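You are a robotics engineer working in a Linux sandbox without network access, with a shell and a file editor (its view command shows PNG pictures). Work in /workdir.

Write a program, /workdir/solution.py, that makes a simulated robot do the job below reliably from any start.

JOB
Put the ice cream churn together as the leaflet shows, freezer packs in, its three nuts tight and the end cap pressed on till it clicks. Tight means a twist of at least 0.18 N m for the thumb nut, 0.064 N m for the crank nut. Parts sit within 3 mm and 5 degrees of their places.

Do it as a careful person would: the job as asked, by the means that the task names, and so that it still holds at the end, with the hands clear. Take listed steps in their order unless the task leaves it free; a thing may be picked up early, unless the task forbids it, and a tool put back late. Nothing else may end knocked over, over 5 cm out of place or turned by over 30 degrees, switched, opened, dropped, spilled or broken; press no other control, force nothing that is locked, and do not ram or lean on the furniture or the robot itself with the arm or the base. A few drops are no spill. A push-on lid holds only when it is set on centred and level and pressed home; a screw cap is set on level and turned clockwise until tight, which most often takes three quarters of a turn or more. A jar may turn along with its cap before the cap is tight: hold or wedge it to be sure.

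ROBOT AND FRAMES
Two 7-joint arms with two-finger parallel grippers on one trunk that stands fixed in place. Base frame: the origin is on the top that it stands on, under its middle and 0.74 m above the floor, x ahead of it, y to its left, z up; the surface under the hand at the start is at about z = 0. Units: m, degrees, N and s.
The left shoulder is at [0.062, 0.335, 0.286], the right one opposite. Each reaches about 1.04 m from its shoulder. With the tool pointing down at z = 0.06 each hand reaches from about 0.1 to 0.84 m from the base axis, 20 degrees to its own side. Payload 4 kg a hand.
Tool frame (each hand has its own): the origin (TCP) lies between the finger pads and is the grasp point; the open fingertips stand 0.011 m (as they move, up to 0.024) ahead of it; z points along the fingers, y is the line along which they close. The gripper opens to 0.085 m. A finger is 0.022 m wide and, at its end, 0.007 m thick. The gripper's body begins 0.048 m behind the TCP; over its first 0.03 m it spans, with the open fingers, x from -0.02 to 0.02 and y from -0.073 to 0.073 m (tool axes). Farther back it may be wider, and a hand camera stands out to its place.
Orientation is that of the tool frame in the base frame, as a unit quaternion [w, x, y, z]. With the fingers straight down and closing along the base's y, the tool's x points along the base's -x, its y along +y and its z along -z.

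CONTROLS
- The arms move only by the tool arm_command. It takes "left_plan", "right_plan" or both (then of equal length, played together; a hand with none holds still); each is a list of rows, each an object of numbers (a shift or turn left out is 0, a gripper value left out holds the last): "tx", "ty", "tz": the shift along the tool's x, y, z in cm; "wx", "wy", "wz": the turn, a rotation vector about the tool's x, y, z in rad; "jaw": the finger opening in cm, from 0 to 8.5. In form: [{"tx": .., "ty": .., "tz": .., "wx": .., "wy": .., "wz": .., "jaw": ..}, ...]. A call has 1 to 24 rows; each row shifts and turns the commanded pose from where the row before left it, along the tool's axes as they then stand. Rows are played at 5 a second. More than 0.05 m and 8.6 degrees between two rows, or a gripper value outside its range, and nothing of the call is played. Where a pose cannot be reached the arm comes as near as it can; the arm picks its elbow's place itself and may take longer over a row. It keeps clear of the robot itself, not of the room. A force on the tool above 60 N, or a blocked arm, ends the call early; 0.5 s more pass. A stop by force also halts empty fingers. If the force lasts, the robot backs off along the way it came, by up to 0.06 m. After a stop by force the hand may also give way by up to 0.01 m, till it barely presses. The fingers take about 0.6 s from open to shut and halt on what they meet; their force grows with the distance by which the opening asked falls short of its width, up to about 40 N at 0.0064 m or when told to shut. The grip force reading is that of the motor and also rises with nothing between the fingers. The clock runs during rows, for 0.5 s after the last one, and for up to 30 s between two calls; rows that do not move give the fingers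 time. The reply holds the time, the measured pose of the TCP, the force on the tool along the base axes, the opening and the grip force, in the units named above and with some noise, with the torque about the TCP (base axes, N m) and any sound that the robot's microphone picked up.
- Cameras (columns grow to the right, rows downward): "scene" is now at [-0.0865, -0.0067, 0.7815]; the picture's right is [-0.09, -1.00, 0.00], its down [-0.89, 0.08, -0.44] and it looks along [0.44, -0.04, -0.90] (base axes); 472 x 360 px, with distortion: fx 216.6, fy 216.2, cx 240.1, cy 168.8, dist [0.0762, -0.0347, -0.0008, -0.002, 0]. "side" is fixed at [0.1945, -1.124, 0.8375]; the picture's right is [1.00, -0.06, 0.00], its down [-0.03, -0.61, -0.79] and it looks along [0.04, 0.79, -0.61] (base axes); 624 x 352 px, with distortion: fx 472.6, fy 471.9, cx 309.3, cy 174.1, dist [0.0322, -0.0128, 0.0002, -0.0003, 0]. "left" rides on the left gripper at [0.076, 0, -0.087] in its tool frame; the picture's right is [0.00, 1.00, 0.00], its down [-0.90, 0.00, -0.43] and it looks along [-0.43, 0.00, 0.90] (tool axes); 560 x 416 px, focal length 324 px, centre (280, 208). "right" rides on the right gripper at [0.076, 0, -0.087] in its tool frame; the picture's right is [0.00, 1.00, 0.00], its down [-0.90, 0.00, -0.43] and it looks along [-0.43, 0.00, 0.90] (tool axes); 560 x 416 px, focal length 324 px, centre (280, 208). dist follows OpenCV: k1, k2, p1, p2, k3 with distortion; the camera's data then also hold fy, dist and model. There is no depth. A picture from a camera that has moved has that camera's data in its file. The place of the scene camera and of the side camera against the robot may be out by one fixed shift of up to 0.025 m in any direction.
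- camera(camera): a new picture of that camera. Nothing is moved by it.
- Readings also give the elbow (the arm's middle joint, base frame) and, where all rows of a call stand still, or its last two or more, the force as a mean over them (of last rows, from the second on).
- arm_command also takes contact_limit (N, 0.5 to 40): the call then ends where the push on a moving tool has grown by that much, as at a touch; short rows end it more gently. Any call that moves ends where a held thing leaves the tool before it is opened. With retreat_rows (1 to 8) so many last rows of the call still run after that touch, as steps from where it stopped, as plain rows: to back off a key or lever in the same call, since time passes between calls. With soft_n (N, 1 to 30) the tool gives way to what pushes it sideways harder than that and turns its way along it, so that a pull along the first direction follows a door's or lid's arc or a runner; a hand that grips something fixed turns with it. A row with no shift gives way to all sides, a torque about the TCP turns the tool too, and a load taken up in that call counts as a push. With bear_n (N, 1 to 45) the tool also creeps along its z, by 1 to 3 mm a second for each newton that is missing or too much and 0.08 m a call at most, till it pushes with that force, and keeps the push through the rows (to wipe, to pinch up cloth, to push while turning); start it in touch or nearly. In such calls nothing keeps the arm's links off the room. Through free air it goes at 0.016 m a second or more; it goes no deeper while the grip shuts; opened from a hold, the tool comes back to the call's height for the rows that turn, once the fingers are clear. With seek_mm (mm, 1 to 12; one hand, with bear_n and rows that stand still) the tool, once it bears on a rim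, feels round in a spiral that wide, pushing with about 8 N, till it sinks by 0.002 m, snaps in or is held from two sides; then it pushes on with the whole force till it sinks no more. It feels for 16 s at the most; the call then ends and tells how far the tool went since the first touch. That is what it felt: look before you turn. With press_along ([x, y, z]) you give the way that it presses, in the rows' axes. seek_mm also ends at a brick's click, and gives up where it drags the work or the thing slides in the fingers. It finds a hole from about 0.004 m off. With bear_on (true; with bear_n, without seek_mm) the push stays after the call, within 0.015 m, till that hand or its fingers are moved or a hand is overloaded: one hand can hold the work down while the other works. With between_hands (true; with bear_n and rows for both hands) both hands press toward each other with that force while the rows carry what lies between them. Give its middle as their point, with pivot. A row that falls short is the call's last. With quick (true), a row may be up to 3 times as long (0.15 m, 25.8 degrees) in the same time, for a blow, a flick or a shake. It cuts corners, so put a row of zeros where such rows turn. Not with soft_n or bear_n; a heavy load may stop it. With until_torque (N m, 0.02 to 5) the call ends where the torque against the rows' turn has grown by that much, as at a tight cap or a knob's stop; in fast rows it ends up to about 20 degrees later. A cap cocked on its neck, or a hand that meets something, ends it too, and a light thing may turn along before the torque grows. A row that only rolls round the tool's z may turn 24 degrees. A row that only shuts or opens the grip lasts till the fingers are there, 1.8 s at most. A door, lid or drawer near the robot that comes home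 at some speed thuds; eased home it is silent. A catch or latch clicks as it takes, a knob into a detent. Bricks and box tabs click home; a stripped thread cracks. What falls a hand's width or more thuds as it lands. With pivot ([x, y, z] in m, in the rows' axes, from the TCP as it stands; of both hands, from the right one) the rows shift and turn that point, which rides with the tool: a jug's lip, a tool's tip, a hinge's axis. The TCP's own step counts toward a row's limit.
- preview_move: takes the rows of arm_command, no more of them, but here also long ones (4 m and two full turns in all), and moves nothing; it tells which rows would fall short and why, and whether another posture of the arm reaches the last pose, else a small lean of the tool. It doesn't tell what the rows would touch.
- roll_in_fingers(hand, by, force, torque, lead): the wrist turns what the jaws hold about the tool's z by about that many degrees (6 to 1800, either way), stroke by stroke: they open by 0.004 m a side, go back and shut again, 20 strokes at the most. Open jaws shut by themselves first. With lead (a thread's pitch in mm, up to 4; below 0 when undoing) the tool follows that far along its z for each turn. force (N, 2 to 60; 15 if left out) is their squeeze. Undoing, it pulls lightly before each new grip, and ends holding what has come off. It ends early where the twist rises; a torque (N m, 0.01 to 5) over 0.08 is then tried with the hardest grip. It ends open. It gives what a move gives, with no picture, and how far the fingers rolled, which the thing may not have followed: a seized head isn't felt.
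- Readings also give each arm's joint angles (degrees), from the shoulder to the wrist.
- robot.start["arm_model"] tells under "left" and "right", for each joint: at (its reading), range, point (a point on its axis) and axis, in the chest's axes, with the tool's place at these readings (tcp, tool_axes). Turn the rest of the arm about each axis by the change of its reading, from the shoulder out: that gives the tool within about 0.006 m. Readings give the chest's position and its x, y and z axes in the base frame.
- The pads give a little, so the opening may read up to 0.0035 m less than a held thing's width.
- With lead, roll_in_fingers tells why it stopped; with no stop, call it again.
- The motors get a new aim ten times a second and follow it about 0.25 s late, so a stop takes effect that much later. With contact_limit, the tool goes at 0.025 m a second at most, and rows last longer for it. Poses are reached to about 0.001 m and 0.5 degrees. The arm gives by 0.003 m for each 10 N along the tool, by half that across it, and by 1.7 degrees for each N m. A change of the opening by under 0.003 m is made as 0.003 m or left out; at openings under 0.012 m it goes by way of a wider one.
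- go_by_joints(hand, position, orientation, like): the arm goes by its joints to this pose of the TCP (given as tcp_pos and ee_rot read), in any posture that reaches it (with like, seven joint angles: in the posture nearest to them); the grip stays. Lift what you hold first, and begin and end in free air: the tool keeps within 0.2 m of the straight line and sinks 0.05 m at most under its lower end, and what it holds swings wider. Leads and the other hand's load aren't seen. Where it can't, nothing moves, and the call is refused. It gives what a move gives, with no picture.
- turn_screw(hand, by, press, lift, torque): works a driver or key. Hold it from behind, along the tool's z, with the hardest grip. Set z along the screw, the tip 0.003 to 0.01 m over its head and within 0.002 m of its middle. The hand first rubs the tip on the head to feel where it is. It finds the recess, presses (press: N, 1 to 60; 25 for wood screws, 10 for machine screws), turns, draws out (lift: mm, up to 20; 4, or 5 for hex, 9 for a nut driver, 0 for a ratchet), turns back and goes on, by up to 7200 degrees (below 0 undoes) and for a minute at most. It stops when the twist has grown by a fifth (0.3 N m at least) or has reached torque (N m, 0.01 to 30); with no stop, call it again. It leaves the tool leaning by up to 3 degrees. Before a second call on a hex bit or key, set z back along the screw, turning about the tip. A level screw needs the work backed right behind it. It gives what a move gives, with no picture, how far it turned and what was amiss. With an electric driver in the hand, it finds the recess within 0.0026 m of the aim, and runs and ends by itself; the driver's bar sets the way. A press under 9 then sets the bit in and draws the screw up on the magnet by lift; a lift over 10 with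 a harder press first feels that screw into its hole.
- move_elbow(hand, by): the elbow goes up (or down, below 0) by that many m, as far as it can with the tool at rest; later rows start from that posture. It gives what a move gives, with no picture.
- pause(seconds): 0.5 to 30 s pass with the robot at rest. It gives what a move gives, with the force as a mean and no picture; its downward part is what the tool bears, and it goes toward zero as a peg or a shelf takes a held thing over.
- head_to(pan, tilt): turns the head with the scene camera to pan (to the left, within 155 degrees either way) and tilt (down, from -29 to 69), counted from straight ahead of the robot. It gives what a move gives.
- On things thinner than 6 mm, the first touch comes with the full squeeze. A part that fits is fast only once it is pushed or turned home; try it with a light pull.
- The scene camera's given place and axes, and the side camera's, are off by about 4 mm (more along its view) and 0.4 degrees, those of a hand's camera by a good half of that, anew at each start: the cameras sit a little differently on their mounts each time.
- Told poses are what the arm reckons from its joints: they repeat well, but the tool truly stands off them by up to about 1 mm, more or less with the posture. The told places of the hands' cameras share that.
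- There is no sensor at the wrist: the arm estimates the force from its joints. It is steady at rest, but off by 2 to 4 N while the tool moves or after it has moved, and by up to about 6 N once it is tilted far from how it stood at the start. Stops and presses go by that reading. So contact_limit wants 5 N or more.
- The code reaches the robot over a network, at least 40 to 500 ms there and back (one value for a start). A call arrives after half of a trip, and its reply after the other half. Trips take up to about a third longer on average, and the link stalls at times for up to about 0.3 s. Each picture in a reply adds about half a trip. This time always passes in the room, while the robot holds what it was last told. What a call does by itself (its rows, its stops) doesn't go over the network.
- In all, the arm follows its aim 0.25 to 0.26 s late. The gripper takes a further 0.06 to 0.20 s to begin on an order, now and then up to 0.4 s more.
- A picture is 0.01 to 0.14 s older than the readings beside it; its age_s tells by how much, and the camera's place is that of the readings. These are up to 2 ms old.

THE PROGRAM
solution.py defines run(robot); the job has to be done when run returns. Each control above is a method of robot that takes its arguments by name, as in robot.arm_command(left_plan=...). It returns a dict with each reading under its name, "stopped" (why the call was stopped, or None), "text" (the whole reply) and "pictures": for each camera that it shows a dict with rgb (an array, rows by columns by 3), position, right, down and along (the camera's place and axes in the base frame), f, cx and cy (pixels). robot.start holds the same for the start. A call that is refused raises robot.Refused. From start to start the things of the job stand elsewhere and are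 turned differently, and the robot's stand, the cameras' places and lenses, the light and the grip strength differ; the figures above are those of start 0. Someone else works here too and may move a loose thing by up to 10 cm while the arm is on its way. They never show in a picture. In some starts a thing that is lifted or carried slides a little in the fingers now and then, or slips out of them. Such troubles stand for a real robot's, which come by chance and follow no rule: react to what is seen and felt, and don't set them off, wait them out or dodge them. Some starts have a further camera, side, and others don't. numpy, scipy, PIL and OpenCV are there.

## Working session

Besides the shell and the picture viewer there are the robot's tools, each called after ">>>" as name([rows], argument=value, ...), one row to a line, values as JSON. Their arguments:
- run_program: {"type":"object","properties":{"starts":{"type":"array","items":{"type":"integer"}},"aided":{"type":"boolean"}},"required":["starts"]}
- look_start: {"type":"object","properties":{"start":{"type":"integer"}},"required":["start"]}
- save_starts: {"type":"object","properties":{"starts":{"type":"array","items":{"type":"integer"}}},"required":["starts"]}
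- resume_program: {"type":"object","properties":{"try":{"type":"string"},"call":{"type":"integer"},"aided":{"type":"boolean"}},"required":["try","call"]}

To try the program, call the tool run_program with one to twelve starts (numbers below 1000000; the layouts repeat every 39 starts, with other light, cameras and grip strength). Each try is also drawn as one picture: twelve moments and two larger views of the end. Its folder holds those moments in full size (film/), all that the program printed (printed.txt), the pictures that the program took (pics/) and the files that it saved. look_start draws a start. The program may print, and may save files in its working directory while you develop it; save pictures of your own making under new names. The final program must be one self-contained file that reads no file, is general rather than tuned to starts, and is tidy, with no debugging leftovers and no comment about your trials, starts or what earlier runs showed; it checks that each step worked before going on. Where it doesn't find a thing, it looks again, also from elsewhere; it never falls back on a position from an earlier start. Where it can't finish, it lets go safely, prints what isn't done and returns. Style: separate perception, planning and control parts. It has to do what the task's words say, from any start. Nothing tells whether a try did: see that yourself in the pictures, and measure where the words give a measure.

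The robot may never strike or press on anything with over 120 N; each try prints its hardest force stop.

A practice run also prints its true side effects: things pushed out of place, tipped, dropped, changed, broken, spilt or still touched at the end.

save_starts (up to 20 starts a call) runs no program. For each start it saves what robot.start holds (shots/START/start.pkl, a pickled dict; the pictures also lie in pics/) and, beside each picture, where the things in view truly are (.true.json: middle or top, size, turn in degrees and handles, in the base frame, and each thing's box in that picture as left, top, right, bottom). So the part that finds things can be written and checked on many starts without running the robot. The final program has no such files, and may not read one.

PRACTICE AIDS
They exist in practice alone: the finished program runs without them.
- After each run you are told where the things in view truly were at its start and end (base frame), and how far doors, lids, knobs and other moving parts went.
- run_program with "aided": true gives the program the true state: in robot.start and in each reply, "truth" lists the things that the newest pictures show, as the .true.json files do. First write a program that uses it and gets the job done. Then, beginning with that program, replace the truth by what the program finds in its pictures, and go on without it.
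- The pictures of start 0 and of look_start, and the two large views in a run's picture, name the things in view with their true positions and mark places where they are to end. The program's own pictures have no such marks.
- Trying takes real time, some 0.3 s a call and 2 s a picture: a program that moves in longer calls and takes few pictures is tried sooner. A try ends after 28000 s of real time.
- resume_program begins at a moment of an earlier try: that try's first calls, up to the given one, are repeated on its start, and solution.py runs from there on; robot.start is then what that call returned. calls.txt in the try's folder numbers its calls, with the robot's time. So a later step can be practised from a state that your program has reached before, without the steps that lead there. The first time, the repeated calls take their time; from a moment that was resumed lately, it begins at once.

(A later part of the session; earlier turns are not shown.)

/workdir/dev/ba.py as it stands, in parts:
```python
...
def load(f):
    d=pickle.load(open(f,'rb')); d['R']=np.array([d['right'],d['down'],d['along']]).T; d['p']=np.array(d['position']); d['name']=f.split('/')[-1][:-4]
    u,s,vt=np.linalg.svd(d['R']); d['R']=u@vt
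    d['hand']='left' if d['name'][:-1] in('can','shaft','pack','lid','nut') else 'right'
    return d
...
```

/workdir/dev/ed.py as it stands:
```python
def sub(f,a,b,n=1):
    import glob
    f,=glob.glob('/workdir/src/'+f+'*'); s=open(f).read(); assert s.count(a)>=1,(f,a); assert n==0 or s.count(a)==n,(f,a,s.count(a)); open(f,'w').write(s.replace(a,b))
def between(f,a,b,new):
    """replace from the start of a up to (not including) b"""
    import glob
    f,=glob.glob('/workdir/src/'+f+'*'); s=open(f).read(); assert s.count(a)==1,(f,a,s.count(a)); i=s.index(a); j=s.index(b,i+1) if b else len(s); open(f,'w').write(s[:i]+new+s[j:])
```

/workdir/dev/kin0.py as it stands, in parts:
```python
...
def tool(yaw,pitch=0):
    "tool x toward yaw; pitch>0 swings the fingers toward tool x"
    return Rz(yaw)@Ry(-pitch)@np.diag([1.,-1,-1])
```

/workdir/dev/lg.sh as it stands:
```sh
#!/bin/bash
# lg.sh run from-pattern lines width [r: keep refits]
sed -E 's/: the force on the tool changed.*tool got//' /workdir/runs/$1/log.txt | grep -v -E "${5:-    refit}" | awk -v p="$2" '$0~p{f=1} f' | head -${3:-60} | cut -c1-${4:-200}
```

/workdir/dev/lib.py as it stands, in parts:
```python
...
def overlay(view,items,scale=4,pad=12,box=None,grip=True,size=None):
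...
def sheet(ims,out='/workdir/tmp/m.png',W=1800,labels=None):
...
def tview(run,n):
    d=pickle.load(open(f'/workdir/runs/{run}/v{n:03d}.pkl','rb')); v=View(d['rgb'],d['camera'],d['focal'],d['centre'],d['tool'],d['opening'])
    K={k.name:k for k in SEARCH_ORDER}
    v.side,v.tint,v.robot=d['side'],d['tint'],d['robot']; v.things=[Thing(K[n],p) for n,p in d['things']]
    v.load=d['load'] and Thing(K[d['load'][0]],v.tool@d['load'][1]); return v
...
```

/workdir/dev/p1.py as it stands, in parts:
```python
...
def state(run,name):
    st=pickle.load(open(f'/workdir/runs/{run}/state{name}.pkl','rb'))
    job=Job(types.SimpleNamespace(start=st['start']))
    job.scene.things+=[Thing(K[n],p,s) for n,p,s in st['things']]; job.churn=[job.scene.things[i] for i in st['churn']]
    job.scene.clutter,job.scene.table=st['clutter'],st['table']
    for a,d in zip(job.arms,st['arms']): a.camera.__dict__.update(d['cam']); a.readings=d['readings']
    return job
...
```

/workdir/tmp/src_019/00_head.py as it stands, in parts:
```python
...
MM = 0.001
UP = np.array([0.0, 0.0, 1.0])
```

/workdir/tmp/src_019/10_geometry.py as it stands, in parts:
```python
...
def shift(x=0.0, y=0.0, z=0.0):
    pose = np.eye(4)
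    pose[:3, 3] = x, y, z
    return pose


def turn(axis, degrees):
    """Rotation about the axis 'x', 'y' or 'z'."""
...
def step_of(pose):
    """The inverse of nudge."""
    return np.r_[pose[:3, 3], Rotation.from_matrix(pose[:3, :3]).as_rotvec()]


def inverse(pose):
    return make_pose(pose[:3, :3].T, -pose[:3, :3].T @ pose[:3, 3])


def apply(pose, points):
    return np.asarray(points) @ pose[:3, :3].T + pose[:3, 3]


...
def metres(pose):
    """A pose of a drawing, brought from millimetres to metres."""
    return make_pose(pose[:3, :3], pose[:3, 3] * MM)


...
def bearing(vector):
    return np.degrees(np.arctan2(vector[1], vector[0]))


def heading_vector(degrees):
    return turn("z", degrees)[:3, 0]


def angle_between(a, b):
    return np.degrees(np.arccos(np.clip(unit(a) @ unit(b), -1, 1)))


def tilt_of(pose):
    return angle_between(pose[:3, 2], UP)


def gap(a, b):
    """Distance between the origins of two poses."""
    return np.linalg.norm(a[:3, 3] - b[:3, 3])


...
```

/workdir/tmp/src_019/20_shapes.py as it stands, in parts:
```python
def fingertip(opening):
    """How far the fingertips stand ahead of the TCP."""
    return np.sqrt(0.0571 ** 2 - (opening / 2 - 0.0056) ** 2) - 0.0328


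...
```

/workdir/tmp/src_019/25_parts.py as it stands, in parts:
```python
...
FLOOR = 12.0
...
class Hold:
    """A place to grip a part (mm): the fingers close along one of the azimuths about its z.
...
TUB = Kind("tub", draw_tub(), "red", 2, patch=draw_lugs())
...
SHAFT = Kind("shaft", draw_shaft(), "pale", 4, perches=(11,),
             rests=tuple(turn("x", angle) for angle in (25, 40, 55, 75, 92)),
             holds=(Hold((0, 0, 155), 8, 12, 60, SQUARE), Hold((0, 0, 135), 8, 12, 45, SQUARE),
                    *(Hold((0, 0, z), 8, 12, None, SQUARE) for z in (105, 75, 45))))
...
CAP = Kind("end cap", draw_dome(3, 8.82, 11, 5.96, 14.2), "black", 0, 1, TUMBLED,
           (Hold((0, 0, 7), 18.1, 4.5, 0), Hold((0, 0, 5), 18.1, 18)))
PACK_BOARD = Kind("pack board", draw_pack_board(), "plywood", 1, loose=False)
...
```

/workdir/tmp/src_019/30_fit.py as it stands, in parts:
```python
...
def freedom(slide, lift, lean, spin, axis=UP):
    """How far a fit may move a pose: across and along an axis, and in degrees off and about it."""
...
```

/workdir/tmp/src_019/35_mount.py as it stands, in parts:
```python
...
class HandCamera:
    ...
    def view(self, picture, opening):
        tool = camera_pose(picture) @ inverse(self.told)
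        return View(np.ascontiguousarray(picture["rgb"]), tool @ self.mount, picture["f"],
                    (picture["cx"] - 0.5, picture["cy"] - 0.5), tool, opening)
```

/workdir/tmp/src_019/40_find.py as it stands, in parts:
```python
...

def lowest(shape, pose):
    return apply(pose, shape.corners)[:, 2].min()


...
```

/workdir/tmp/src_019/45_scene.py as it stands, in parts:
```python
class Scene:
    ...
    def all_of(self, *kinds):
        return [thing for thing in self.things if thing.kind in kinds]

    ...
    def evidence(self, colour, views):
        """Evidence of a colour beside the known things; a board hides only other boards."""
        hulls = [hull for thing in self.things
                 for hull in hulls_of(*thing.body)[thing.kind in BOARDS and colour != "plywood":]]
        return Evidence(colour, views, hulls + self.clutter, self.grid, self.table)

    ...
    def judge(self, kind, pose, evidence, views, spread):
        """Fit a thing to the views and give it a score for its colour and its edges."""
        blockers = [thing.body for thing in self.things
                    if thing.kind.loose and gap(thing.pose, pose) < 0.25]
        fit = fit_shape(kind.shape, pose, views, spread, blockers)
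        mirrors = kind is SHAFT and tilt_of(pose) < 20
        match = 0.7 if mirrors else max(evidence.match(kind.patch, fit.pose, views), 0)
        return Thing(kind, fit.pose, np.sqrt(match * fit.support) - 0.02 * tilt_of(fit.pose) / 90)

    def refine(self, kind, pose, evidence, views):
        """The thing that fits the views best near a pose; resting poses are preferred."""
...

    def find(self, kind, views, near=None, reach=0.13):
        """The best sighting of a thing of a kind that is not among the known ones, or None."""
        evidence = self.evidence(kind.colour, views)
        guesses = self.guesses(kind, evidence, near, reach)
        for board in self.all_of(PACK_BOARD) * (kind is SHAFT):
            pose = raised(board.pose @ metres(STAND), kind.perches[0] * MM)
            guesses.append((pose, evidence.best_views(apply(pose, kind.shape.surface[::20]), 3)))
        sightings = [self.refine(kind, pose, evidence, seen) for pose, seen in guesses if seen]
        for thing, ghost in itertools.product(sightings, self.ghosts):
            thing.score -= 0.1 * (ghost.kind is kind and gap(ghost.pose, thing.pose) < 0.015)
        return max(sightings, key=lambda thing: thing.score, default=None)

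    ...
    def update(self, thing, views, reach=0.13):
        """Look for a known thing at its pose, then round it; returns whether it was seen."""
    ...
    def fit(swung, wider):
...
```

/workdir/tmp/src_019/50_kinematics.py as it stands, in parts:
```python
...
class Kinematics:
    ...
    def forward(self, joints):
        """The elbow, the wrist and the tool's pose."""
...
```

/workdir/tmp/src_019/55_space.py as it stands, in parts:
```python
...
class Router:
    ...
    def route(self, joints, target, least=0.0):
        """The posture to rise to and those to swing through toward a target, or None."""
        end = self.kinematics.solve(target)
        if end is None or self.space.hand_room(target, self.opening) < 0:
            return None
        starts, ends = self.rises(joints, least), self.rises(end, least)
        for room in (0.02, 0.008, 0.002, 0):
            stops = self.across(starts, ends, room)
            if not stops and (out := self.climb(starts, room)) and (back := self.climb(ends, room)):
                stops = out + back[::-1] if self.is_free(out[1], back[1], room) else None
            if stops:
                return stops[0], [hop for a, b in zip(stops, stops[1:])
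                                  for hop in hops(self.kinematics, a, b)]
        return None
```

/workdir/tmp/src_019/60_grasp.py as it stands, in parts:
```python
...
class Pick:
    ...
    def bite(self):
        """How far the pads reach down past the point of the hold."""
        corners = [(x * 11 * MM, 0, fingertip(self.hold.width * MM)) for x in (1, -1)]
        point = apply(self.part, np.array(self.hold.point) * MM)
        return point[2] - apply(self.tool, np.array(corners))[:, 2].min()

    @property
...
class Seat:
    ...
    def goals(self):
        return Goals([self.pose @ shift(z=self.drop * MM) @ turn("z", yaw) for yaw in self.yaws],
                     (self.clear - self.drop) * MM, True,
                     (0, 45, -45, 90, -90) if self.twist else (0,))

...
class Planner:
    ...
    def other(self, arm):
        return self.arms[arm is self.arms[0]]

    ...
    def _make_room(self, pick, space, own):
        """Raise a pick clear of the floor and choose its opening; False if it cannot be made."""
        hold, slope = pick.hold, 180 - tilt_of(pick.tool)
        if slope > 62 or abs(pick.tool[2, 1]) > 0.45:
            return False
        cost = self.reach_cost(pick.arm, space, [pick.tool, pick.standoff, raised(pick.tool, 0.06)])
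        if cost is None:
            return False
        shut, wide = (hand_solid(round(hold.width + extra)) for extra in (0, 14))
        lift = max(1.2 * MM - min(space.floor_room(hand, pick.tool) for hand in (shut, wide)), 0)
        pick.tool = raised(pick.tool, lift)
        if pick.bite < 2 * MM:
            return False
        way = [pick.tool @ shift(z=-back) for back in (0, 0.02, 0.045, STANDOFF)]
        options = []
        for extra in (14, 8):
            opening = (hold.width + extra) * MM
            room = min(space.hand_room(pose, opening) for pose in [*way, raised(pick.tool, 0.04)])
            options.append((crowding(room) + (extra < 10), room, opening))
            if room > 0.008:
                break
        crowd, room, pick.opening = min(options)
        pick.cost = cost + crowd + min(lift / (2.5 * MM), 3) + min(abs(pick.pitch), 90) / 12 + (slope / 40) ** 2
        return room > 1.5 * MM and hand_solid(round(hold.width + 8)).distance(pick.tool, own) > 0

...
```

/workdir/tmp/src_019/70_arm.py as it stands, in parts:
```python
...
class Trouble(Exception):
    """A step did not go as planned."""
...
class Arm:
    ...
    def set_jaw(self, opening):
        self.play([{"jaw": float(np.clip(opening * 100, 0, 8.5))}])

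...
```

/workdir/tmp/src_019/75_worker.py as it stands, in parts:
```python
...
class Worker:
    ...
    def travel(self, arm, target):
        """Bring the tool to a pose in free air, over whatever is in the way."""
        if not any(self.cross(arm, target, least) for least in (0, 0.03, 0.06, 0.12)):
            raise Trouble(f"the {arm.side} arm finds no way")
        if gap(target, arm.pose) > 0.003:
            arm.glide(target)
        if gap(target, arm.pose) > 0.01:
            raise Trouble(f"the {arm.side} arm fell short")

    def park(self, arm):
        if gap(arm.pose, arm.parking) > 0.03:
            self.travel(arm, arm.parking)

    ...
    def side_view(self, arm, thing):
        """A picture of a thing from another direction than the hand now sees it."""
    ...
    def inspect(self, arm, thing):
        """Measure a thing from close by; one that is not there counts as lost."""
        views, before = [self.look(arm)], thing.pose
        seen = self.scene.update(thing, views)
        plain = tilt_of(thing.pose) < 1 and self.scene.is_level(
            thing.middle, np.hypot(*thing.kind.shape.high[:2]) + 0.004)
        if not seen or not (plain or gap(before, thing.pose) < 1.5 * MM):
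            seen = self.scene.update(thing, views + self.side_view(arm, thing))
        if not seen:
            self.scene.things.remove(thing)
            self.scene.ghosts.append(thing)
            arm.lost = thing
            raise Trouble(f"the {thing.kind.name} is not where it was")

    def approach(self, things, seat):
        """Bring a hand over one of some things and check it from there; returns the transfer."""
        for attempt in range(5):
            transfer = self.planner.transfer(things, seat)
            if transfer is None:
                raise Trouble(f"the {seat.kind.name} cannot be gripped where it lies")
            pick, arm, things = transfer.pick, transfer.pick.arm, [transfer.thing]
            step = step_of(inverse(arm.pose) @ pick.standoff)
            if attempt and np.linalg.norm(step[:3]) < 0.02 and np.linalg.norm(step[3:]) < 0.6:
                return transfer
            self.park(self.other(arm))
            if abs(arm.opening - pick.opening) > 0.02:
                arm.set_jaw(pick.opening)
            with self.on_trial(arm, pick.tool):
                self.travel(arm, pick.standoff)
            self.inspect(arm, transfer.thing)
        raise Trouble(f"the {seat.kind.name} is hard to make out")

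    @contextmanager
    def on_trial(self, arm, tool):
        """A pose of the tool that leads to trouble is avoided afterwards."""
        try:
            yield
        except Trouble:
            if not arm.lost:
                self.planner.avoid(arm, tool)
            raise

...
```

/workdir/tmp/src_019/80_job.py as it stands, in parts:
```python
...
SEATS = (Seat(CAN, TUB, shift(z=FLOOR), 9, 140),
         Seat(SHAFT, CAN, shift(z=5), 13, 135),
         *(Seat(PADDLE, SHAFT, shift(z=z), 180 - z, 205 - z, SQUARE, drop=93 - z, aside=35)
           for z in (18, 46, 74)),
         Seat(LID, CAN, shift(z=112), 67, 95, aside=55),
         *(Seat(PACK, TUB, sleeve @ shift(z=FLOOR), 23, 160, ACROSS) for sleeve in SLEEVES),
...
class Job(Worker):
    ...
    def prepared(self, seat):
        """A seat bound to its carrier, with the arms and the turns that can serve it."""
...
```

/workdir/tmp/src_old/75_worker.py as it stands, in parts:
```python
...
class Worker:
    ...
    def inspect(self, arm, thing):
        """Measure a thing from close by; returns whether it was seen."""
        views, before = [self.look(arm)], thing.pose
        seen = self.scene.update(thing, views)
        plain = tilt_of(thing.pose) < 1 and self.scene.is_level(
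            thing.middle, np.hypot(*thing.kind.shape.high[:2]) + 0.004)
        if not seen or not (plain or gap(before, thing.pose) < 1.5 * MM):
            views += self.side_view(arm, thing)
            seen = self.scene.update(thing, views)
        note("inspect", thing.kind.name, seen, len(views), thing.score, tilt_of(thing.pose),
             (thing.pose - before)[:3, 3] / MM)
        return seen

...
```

```bash
cd /workdir/dev; export OMP_NUM_THREADS=1 OPENBLAS_NUM_THREADS=1; python - <<'E'
from ed import *
sub('75','for least in (0, 0.03, 0.06, 0.12)','for least in (0, 0.03, 0, 0)')
sub('55','''        for room in (0.02, 0.008, 0.002, 0):
''','''        nimble = self.load is not None and self.load[0].shape.radius < 0.03 and gap(
            self.kinematics.forward(joints)[2], target) < 0.25
        for room in (0.02, 0.008, 0.002, 0)[int(nimble):]:
''')
sub('55','''        """The posture to rise to and those to swing through toward a target, or None."""
''','''        """The posture to rise to and those to swing through toward a target, or None.

        A small load that only goes a short way needs less room, and so stays nearer the table.
        """
''')
# bite
sub('60','''        """How far the pads reach down past the point of the hold."""
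        corners = [(x * 11 * MM, 0, fingertip(self.hold.width * MM)) for x in (1, -1)]
        point = apply(self.part, np.array(self.hold.point) * MM)
        return point[2] - apply(self.tool, np.array(corners))[:, 2].min()
''','''        """How far the pads reach past the point of the hold: downward, and along the fingers."""
        corners = np.array([(x * 11 * MM, 0, fingertip(self.hold.width * MM)) for x in (1, -1)])
        beyond = apply(self.tool, corners) - apply(self.part, np.array(self.hold.point) * MM)
        return np.array([-beyond[:, 2].min(), beyond[0] @ self.tool[:3, 2]])
''')
sub('60','if pick.bite < 2 * MM:','if (pick.bite < [2 * MM, 0.5 * MM]).any():')
sub('25','(Hold((0, 0, 7), 18.1, 4.5, 0), Hold((0, 0, 5), 18.1, 18)))','''(Hold((0, 0, 7), 18.1, 4.5, 0), *(Hold((0, 0, 5), 18.1, depth) for depth in (8, 10, 18))))''')
# approach
between('75','    def approach(','    @contextmanager\n    def on_trial','''    def approach(self, things, seat):
        """Bring a hand over one of some things and check it from there; returns the transfer."""
        steady = 0
        for attempt in range(6):
            transfer = self.planner.transfer(things, seat)
            if transfer is None:
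                raise Trouble(f"the {seat.kind.name} cannot be gripped where it lies")
            pick, arm, things = transfer.pick, transfer.pick.arm, [transfer.thing]
            step = step_of(inverse(arm.pose) @ pick.standoff)
            if attempt and np.linalg.norm(step[:3]) < 0.02 and np.linalg.norm(step[3:]) < 0.6:
                return transfer
            self.park(self.other(arm))
            if abs(arm.opening - pick.opening) > 0.02:
                arm.set_jaw(pick.opening)
            with self.on_trial(arm, pick.tool):
                self.travel(arm, pick.standoff)
            if steady == 2:
                return transfer
            before = transfer.thing.middle
            self.inspect(arm, transfer.thing)
            steady = (steady + 1) * (np.linalg.norm(transfer.thing.middle - before) < 3 * MM)
        raise Trouble(f"the {seat.kind.name} is hard to make out")

''')
# shaft in the tub
sub('45','''        mirrors = kind is SHAFT and tilt_of(pose) < 20
        match = 0.7 if mirrors else max(evidence.match(kind.patch, fit.pose, views), 0)
''','''        mirrors = kind is SHAFT and tilt_of(pose) < 60
        match = max(evidence.match(kind.patch, fit.pose, views), mirrors * fit.support)
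''')
sub('45','''        sightings = [self.refine(kind, pose, evidence, seen) for pose, seen in guesses if seen]
''','''        sightings = [self.refine(kind, pose, evidence, seen) for pose, seen in guesses if seen]
        if kind is SHAFT and all(thing.score < 0.6 for thing in sightings):
            sightings += [self.shaft_in(tub, evidence) for tub in self.all_of(TUB)]
''')
sub('45','''    def find(self''','''    def shaft_in(self, tub, evidence):
        """The best sighting of a shaft that has fallen into a tub and leans on a rim."""
        views = sorted(evidence.views, key=lambda view: angle_between(
            view.camera[:3, 2], tub.middle - view.eye))[:3]
        spread = freedom(4 * MM, 3 * MM, 3, 3)
        options = sorted((self.judge(SHAFT, tub.pose @ pose, evidence, views, spread)
                          for pose in leaning_poses()), key=lambda option: -option.score)
        return max((self.judge(SHAFT, option.pose, evidence, views, spread)
                    for option in options[:5]), key=lambda option: option.score)

    def find(self''')
sub('40','''def lowest(shape''','''def leaning_poses():
    """Poses in the tub of a shaft with its foot on the socket, in the can or beside the can."""
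    for foot, height, rim, offsets in ((0, 25, 37, (0,)), (28, 16, 37, range(120, 241, 30)),
                                       (62, FLOOR, 79, range(-75, 76, 25))):
        for angle, offset in itertools.product(range(0, 360, 15), offsets):
            start = foot * heading_vector(angle + offset) + height * UP
            axis = rim * heading_vector(angle) + 128 * UP - start
            yield metres(shift(*start) @ turn("z", bearing(axis)) @ turn("y", angle_between(axis, UP)))


def lowest(shape''')
E
cat > tmp1.py <<'E'
from p1 import *
run='019_start88'; job=state(run,'02'); sc=job.scene; sc.things.remove(sc.all_of(SHAFT)[0])
vs=[tview(run,n) for n in range(19,23)]; near=np.array([0.27,-0.137,0]); t0=time.time()
t=sc.find(SHAFT,vs,near,0.25); sc.things.append(t); print(t.middle,tilt_of(t.pose),t.score,time.time()-t0)
sheet([overlay(v,[t.body],size=420,pad=40) for v in vs],W=1800)
seat=job.prepared(SEATS[1]); t0=time.time(); tr=job.planner.transfer([t],seat)
print(tr and (tr.pick.arm.side,tr.pick.hold.point,tr.pick.pitch,tr.cost,tr.goals.final),time.time()-t0)
v=tview(run,18); P=t.pose
for w in([v],[v,vs[0]]):
    t.pose=P; t0=time.time(); print(sc.update(t,w),t.middle,tilt_of(t.pose),t.score,time.time()-t0)
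run='018_start39'; job=state(run,'02'); sc=job.scene; sc.things.remove(sc.all_of(SHAFT)[0])
for ns in(range(17,21),[17],[19],[19,20]):
    vs=[tview(run,n) for n in ns]; t=sc.shaft_in(sc.all_of(TUB)[0],sc.evidence('pale',vs)); print('ghost',t.score)
E
python tmp1.py
```

```text
[ 0.2512 -0.159   0.1141] 25.03875743817504 0.6916546054594102 15.004162311553955
('left', (0, 0, 135), 10, np.float64(2.4396509376991853), True) 0.3947415351867676
True [ 0.2506 -0.1603  0.1105] 25.219958125853193 0.7122150336280084 6.5601842403411865
True [ 0.2511 -0.1591  0.1147] 24.98974498895031 0.6962544507804852 0.11076998710632324
ghost 0.42451179933432914
ghost 0.4995268386290403
ghost 0.4630946364655567
ghost 0.4633761157040761
```

View /workdir/tmp/m.png

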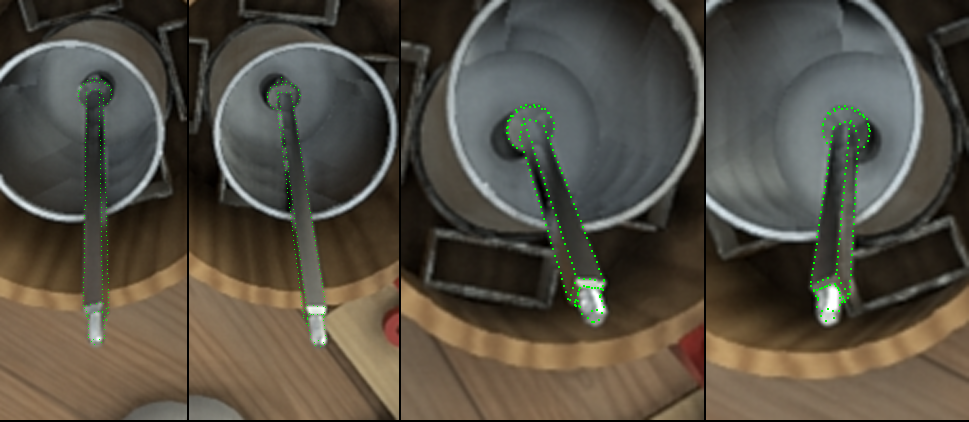

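```bash
cd /workdir/dev; python - <<'E'
from ed import *
sub('45','''        return max((self.judge(SHAFT, option.pose, evidence, views, spread)
                    for option in options[:5]), key=lambda option: option.score)
''','''        best = max((self.judge(SHAFT, option.pose, evidence, views, spread)
                    for option in options[:5]), key=lambda option: option.score)
        return replace(best, score=best.score - 0.06)
''')
sub('75','''            seen = self.scene.update(thing, views + self.side_view(arm, thing))
''','''            views += self.side_view(arm, thing)
            thing.pose = before if tilt_of(before) > 10 else thing.pose
            seen = self.scene.update(thing, views)
''')
E
cd ..; dev/lg.sh 019_start93 "step 15" 30 190 "XXX"; dev/lg.sh 019_start93 "TROUBLE 575" 70 150 "    refit|REFUS|refus|swing"
```

```text
== step 15 crank call 400 t 1386 real 2946 rss 249
  plan left [323.1 -236.9 43.0] pitch 0 hold 0 cost 2.17 final 0.3s
  update v78 crank True [0.3 2.2 -2.4][-1.0 1.5 -0.1] tilt 0.000303 score 0.743
  update v79 crank True [-0.2 -1.9 2.6][-2.1 0.5 -0.0] tilt 2.21 score 0.76
  plan left [324.3 -234.9 41.3] pitch 0 hold 0 cost 2.23 final 0.4s
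  close left w 22
  grip 411 w 22 [-0.1 0.5 0.6][-0.0 0.2 0.1]
  inhand v80 [0.0 0.0 0.2][0.1 0.0 0.1] sup 0.683 215
    refit v80 tub [-0.9 -0.7 -0.0][-0.0 0.0 -0.0] sup 0.731 245
    refit v80 can [-0.3 -0.1 -0.0][-0.0 0.0 -0.0] sup 0.938 21
    refit v80 shaft [0.9 0.1 0.0][-0.0 0.0 -1.5] sup 0.704 72
    refit v80 bridge [-0.0 0.3 0.0][0.0 0.0 -0.0] sup 0.748 417
  # 419 arm_ l {'contact_limit': 7} F [-0.3 -0.7 -1.2]  stopped in row 6 (left hand)
  lower False short 3 [-0.7 -0.2 3.0][-0.4 0.2 -0.2]
  inhand v81 [0.3 0.1 -0.4][0.0 0.2 0.0] sup 0.69 213
    refit v81 tub [0.2 0.3 -0.0][0.0 -0.0 0.1] sup 0.727 250
    refit v81 can [-0.3 -0.2 0.0][-0.0 0.0 -0.0] sup 0.935 23
    refit v81 shaft [0.1 -0.1 0.0][-0.0 0.0 -0.9] sup 0.734 73
    refit v81 bridge [-0.0 -0.1 0.0][0.0 0.0 -0.1] sup 0.738 412
  # 427 arm_ l {'contact_limit': 7} F [0.1 -1.0 -3.0]  stopped in row 4 (left hand)
  lower False short 6.09 [-0.5 -0.8 6.1][0.3 0.3 -0.2]
  # 428 arm_ l {'bear_n': 9, 'seek_mm': 3} F [1.4 0.2 -1.3]  the left tool went since the first touch: [-0.0042, 0.0008, -0.0022]|stopped in row 10 (left hand): it sank and bears again, or i
  press 9 False [-4.1 0.6 -1.2][-0.9 -0.9 0.1] [2.5 0.5 -3.7]
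  inhand v82 [-0.3 -0.0 0.3][0.0 0.2 0.0] sup 0.686 215
    refit v82 tub [0.0 -0.3 -0.0][-0.0 -0.0 0.1] sup 0.723 253
    refit v82 can [-0.4 0.1 -0.0][0.0 0.0 0.0] sup 0.942 20
    refit v82 shaft [-0.1 0.2 0.0][-0.0 0.0 -0.7] sup 0.73 72
    refit v82 bridge [0.0 0.1 0.0][0.0 0.0 -0.1] sup 0.739 411
  # 437 arm_ l {'contact_limit': 7} F [-0.2 -0.6 -1.4]  stopped in row 4 (left hand)
  lower False short 6.22 [-0.3 -0.5 6.2][0.0 -0.0 0.1]
```

```bash
cd /workdir; ls; wc -l src/*; cat build.sh; ls tmp | head -50; ls runs | tail -20
```

```text
build.sh
dev
log.txt
pics
runs
shots
solution.py
src
start0
tmp
    18 src/00_head.py
   231 src/10_geometry.py
    57 src/20_shapes.py
   209 src/25_parts.py
   194 src/30_fit.py
    43 src/35_mount.py
   219 src/40_find.py
   260 src/45_scene.py
    73 src/50_kinematics.py
   182 src/55_space.py
   440 src/60_grasp.py
   153 src/70_arm.py
   266 src/75_worker.py
   370 src/80_job.py
  2715 total
#!/bin/bash
cd /workdir; cat src/*.py "$@" > solution.py
a.txt
allt.pkl
b.txt
found0.pkl
found1.pkl
found12.pkl
found16.pkl
found19.pkl
found21.pkl
found24.pkl
found29.pkl
found30.pkl
found38.pkl
found4.pkl
found5.pkl
found7.pkl
found9.pkl
log.txt
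m.png
m2.png
ma.txt
mb.txt
mk.txt
mock
scenes.pkl
scenes0.png
scenes1.png
scenes2.png
scenes3.png
src_017
src_018
src_019
src_old
018_start46
018_start48
018_start51
018_start55
018_start58
018_start60
018_start63
018_start68
019_start80
019_start81
019_start84
019_start86
019_start88
019_start89
019_start91
019_start92
019_start93
019_start95
019_start96
019_start98
```

```bash
cd /workdir; cat src/80_job.py
```

```text
# ======================================================================================
# The job
# ======================================================================================

# The leaflet's steps in their order.
SEATS = (Seat(CAN, TUB, shift(z=FLOOR), 9, 140),
         Seat(SHAFT, CAN, shift(z=5), 13, 135),
         *(Seat(PADDLE, SHAFT, shift(z=z), 180 - z, 205 - z, SQUARE, drop=93 - z, aside=35)
           for z in (18, 46, 74)),
         Seat(LID, CAN, shift(z=112), 67, 95, aside=55),
         *(Seat(PACK, TUB, sleeve @ shift(z=FLOOR), 23, 160, ACROSS) for sleeve in SLEEVES),
         Seat(BRIDGE, TUB, shift(z=149.5), 47, 80, ALONG),
         *(Seat(THUMB_NUT, TUB, stud @ shift(z=157.3), 10.7, 50, twist=0.22) for stud in STUDS),
         Seat(BUSHING, BRIDGE, shift(z=-0.3), 48, 75, aside=20),
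         Seat(CRANK, SHAFT, HUB, 30, 60, SQUARE, aside=20),
         Seat(GRIP, CRANK, CRANK_PIN @ shift(z=7.7), 56, 80, aside=20),
         Seat(CRANK_NUT, CRANK, shift(z=17.5), 12.5, 63, twist=0.09),
         Seat(CAP, CRANK, CRANK_PIN @ shift(z=54), 10, 45))

# How far the things that carry others can stand off their places: slide, lift, lean and spin.
PLAY = {TUB: (3 * MM, 0.01 * MM, 0.01, 2), CAN: (1.5 * MM, 0.01 * MM, 0.01, 0.01),
        SHAFT: (1.5 * MM, 0.01 * MM, 0.01, 5), BRIDGE: (1.5 * MM, 0.01 * MM, 0.01, 2),
        CRANK: (1.2 * MM, 0.3 * MM, 1, 5)}


class Job(Worker):
    """The assembly of the churn."""

    def __init__(self, robot):
        super().__init__(robot)
        self.churn = []

    def built(self, kind):
        return next(thing for thing in self.churn if thing.kind is kind)

    def loose(self, kind):
        return [thing for thing in self.scene.all_of(kind) if thing not in self.churn]

    def prepared(self, seat):
        """A seat bound to its carrier, with the arms and the turns that can serve it."""
        seat = replace(seat, parent=self.built(seat.carrier))
        if seat.kind is SHAFT:
            costs = self.planner.crank_costs(seat.pose @ metres(HUB), seat.yaws)
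            seat.yaws = tuple(min(costs, key=costs.get) + yaw for yaw in SQUARE)
        if seat.kind is CRANK:
            costs = self.planner.crank_costs(seat.pose, seat.yaws)
            seat.yaws = tuple(yaw for yaw in costs if costs[yaw] <= min(costs.values()) + 3)
        if seat.kind is CRANK_NUT:
            holds = [self.planner.steadying(arm, seat.parent.pose) for arm in self.arms]
            best = cheapest(holds)
            seat.arms = tuple(arm for arm, hold in zip(self.arms, holds)
                              if hold and hold.cost < best.cost + 4)
        seat.arms = self.planner.finishers(seat)
        if not seat.arms:
            raise Trouble(f"the place of the {seat.kind.name} is out of reach")
        return seat

    def move_with(self, thing, pose):
        """Give a part of the churn a new pose; all that rides on it moves along."""
        motion = pose @ np.linalg.inv(thing.pose)
        riders = [part for part, seat in zip(self.churn[1:], SEATS)
                  if thing.kind is TUB or seat.carrier is thing.kind is CRANK]
        for part in [thing, *riders]:
            part.pose = motion @ part.pose

    def foreground(self, arm, view):
        """What may hide the churn in a view of a hand: its load and the other hand."""
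        other = self.other(arm)
        bodies = [(gripper_shape(round(2 * other.opening / MM)), other.pose)]
        if arm.load:
            bodies.append((arm.load.thing.kind.shape, view.tool @ arm.load.in_hand))
        return bodies

    def refit(self, arm, view, thing, spread, pose=None):
        """Fit a part of the churn to a view of a hand, starting from its own or a given pose."""
        blockers = [part.body for part in self.churn if part is not thing]
        return fit_shape(thing.kind.shape, thing.pose if pose is None else pose, [view], spread,
                         blockers + self.foreground(arm, view))

    def track(self, arm, view, thing):
        """Measure a part of the churn; returns whether it was seen. The crank may have swung."""
        spread = freedom(*PLAY[thing.kind])
        fit = self.refit(arm, view, thing, spread)
        if thing.kind is CRANK and fit.support < 0.55:
            fit = clearest(self.refit(arm, view, thing, spread, thing.pose @ turn("z", yaw))
                           for yaw in range(0, 360, 10))
        seen = fit.support > 0.55 and fit.count > 25
        if seen:
            self.move_with(thing, fit.pose)
        return seen

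    def track_whole(self, arm, view):
        """Measure the churn as one body that may have been dragged; returns whether it was seen."""
        tub, whole = self.churn[0], Group([thing.body for thing in self.churn])
        fit = clearest(fit_shape(whole, shift(x, y) @ tub.pose, [view], 2 * freedom(*PLAY[TUB]),
                                 self.foreground(arm, view))
                       for x, y in itertools.product(np.linspace(-0.024, 0.024, 5), repeat=2))
        seen = fit.support > 0.45 and fit.count > 50
        if seen:
            self.move_with(tub, fit.pose)
        return seen

    def track_churn(self, arm, view):
        """Measure the tub and the parts that carry others; returns those that were seen."""
        tub, *carriers = [thing for thing in self.churn if thing.kind in PLAY]
        seen = [tub] * (self.track(arm, view, tub) or self.track_whole(arm, view))
        return seen + [thing for thing in carriers if self.track(arm, view, thing)]

    def find_tub_again(self, arm):
        """The tub has been moved: look for it from above."""
        tub = self.churn[0]
        views = self.overlook(arm, tub.pose[:3, 3])
        known, self.scene.things = self.scene.things, [
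            thing for thing in self.scene.things if thing not in self.churn]
        found = self.scene.find(TUB, views, tub.middle, 0.25)
        self.scene.things = known
        if found and found.score > Scene.SURE:
            flip = 180 * (found.pose[:3, 0] @ tub.pose[:3, 0] < 0)
            self.move_with(tub, found.pose @ turn("z", flip))

    def hover(self, arm, seat, goal):
        """Bring the part in a hand over its seat, and measure both from there."""
        tool = raised(seat.nearest(goal), seat.goals.rise) @ inverse(arm.load.in_hand)
        spot = shift(*-seat.aside * MM * unit(tool[:3, 0] * [1, 1, 0])) @ tool
        if arm.kinematics.solve(spot) is None or self.planner.route(arm, spot) is None:
            spot = tool
        with self.on_trial(arm, raised(tool, -seat.goals.rise)):
            self.travel(arm, spot)
        view = self.look(arm)
        self.check_load(arm, view)
        return bool({self.churn[0], seat.parent} & set(self.track_churn(arm, view)))

    @staticmethod
    def over_seat(arm, seat, height):
        """The pose of the tool that holds its part at a height over the place of release."""
        return raised(seat.nearest(arm.part), height) @ inverse(arm.load.in_hand)

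    @staticmethod
    def shortfall(arm, seat):
        return arm.part[2, 3] - seat.nearest(arm.part)[2, 3]

    def lower(self, arm, seat):
        """Lower the part in a hand till it touches; returns whether it got to where it should."""
        entry = (seat.entry - seat.drop) * MM
        stages = [(entry + 0.012, 0.005), (entry + 0.003, 0.003), (min(entry, 0.012) - 0.004, 0.004),
                  (0 if seat.drop else -0.007, 0.002)]
        touched = any(arm.feel(self.over_seat(arm, seat, height), pace) for height, pace in stages
                      if height < self.shortfall(arm, seat))
        if seat.twist:
            return touched and self.shortfall(arm, seat) < 10 * MM
        return arm.heard_click or self.shortfall(arm, seat) < 2.5 * MM

    def insert(self, arm, seat, goal):
        """Bring the part in a hand into its seat; one that catches is measured anew and felt in."""
        for seek in (0, 0, 2) if seat.twist else (0, 3, 6):
            if not self.hover(arm, seat, goal):
                self.find_tub_again(arm)
                continue
            goal = seat.nearest(arm.part)
            arm.glide(self.over_seat(arm, seat, seat.goals.rise))
            if self.lower(arm, seat):
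                return
            if seek and self.shortfall(arm, seat) > 0:
                before = arm.pose
                arm.press(9, seek_mm=seek)
                if before[2, 3] - arm.pose[2, 3] > 1.5 * MM and self.lower(arm, seat):
                    return
            arm.feel(raised(arm.pose, seat.goals.rise - self.shortfall(arm, seat)))
        raise Trouble(f"the {seat.kind.name} does not go into its place")

    def measure(self, arm, seat, thing, lift):
        """Fit a part that has been let go at its seat, or within about lift of its height."""
        view = self.look(arm)
        self.track_churn(arm, view)
        spread = freedom(1.5 * MM, lift, 2, 2 if thing.kind.turns else 0.01)
        return self.refit(arm, view, thing, spread, seat.place(thing.pose))

    def has_dropped_in(self, arm, seat):
        """Whether a part that has just slipped out of a hand has fallen into its seat."""
        thing = arm.lost
        if np.linalg.norm((thing.pose - seat.pose)[:2, 3]) > 0.008:
            return False
        arm.feel(raised(arm.pose, max(0.05 - seat.height(thing.pose), 0.02)))
        arm.set_jaw(0.05)
        fit = self.measure(arm, seat, thing, 4 * MM)
        if fit.support < 0.58 or seat.height(fit.pose) > (9.5 if seat.fastened else 3.5) * MM:
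            return False
        thing.pose, arm.lost = fit.pose, None
        self.scene.things.append(thing)
        return True

    @staticmethod
    def plumb(arm, point):
        """The hand's pose made upright and brought to a point."""
        return make_pose((levelled(arm.pose @ OVER) @ OVER)[:3, :3], point)

    def recentre(self, arm, seat, nut, height):
        """Set the open fingers round a nut again, which may have dragged the tub along."""
        hold = nut.kind.holds[0]
        if arm.opening < hold.width * MM:
            self.scene.things.remove(nut)
            arm.lost = nut
            if not self.has_dropped_in(arm, seat):
                raise Trouble(f"the {nut.kind.name} has fallen off")
        elif not self.track_whole(arm, self.look(arm)):
            return
        nut.pose = raised(seat.pose, height)
        tool = self.plumb(arm, nut.pose[:3, 3] + grasp_pose(hold, 0, 0)[2, 3] * UP)
        if arm.pose[2, 3] > tool[2, 3] + 0.015:
            arm.glide(raised(tool, 0.025), jaw=(hold.width + 12) * MM)
        arm.feel(tool)

    def screw(self, arm, seat, nut):
        """Turn a nut that rests on its thread down till it is tight; one that jams is backed off."""
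        start, turned, jams = seat.height(nut.pose), 0, 0
        for _ in range(12):
            rolled, tight = arm.roll(540, seat.twist)
            turned += rolled
            down = turned / 360 * THREAD > 0.8 * THREAD_LENGTH
            jams = (jams + 1) * (tight and not down)
            if jams == 2:
                turned, jams = max(turned + arm.roll(-400, 2 * seat.twist)[0], 0), 0
            self.recentre(arm, seat, nut, max(start - turned / 360 * THREAD, 0) * (not down))
            if tight and down:
                arm.roll(60, 1.35 * seat.twist)
                return
        raise Failure(f"the {nut.kind.name} does not get tight")

    @contextmanager
    def crank_held(self, arm):
        """The crank would turn along with its nut, so the other hand forks its grip."""
        for attempt in range(3):
            hold = self.planner.steadying(arm, self.built(CRANK).pose)
            if hold is None:
                raise Trouble("the crank cannot be held")
            try:
                with self.on_trial(hold.arm, hold.tool):
                    hold.arm.set_jaw(hold.opening)
                    self.travel(hold.arm, hold.standoff)
                    self.close_on(hold)
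                break
            except Trouble:
                if attempt == 2:
                    raise
        hold.arm.set_jaw(hold.arm.opening + 3.2 * MM)
        try:
            yield
        finally:
            hold.arm.set_jaw(hold.opening)
            hold.arm.glide(hold.standoff)

    def tighten(self, arm, seat, nut):
        """Make a nut tight that has been set on its thread."""
        if arm.load:
            self.check_load(arm, self.look(arm))
            if max(tilt_of(arm.part), 180 - tilt_of(arm.pose)) > 6:
                arm.feel(raised(arm.pose, 0.04))
                raise Trouble(f"the {nut.kind.name} sits askew")
        with self.crank_held(arm) if seat.kind is CRANK_NUT else nullcontext():
            if arm.load:
                nut.pose, arm.load = arm.part, None
                self.scene.things.append(nut)
            else:
                self.recentre(arm, seat, nut, seat.height(nut.pose))
            try:
                self.screw(arm, seat, nut)
            except Trouble as trouble:
                raise trouble if arm.lost else Failure(trouble)

    def snap_on(self, arm, seat, cap):
        """Press the cap onto its pin till it clicks: in the fingers first, then with their tips."""
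        if arm.load:
            if not arm.heard_click:
                arm.press(20)
            self.let_go(arm, seat.pose)
        for force in (30, 45, 45):
            if arm.heard_click:
                return
            self.scene.things.remove(cap)
            arm.lost = cap
            if not self.has_dropped_in(arm, seat):
                raise Trouble("the end cap has fallen off")
            top = cap.pose[:3, 3] + (cap.kind.shape.high[2] + fingertip(0)) * UP
            arm.glide(self.plumb(arm, top + 0.02 * UP), jaw=0)
            arm.feel(self.plumb(arm, top - 0.008 * UP), 0.002)
            arm.press(force)
            arm.glide(raised(arm.pose, 0.02))
        if not arm.heard_click:
            raise Failure("the end cap does not click")

    def install(self, seat):
        """Fetch a part, fit it, fasten it, draw the hand back and look at the result."""
        if not self.loose(seat.kind):
            self.search(seat.kind)
        arm, goal = self.fetch(self.loose(seat.kind), seat)
        thing, arm.heard_click = arm.load.thing, False
        try:
            self.insert(arm, seat, goal)
        except Trouble:
            if not (arm.lost and self.has_dropped_in(arm, seat)):
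                raise
        if seat.twist:
            self.tighten(arm, seat, thing)
        elif seat.kind is CAP:
            self.snap_on(arm, seat, thing)
        elif arm.load:
            if seat.kind is LID:
                arm.press(20)
            self.let_go(arm, seat.place(arm.part))
        self.churn.append(thing)
        arm.glide(raised(arm.pose, 0.05))
        self.confirm(arm, seat, thing)

    def confirm(self, arm, seat, thing):
        """A part that is seen to stand off its seat counts as loose again."""
        fit = self.measure(arm, seat, thing, 3 * MM)
        seen = fit.support > 0.65 and fit.count > 60
        if seen and not seat.fastened and seat.height(fit.pose) > 4 * MM:
            thing.pose = fit.pose
            self.churn.remove(thing)
            raise Trouble(f"the {thing.kind.name} is not down in its place")

    def persist(self, action, attempts):
        """Try an action, and after trouble put things in order and try again."""
        for attempt in range(attempts):
            try:
                self.recover()
                return action()
            except Trouble:
                if attempt == attempts - 1:
                    raise

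    def begin(self):
        self.take_stock()
        if not self.scene.all_of(TUB):
            raise Trouble("the tub is nowhere to be seen")
        self.churn = self.scene.all_of(TUB)

    def install_next(self, count):
        """Fit the next part, unless the churn already has count parts."""
        if len(self.churn) < count:
            self.install(self.prepared(SEATS[len(self.churn) - 1]))

    def assemble(self):
        if not self.churn:
            self.persist(self.begin, 2)
        while len(self.churn) <= len(SEATS):
            self.persist(partial(self.install_next, len(self.churn) + 1), 8)

    def withdraw(self):
        """Put down what is held and take both hands away."""
        for arm in self.arms:
            arm.lost = None
        for arm in self.arms:
            self.persist(lambda: self.park(arm), 3)


def run(robot):
    job = Job(robot)
    try:
        job.assemble()
    except Exception as trouble:
        undone = [seat.kind.name for seat in SEATS[max(len(job.churn) - 1, 0):]]
        print(f"Stopped, because {trouble}. Not fitted: {', '.join(undone)}.")
    try:
        job.withdraw()
    except Trouble as trouble:
        print(f"The hands are not clear, because {trouble}.")
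```

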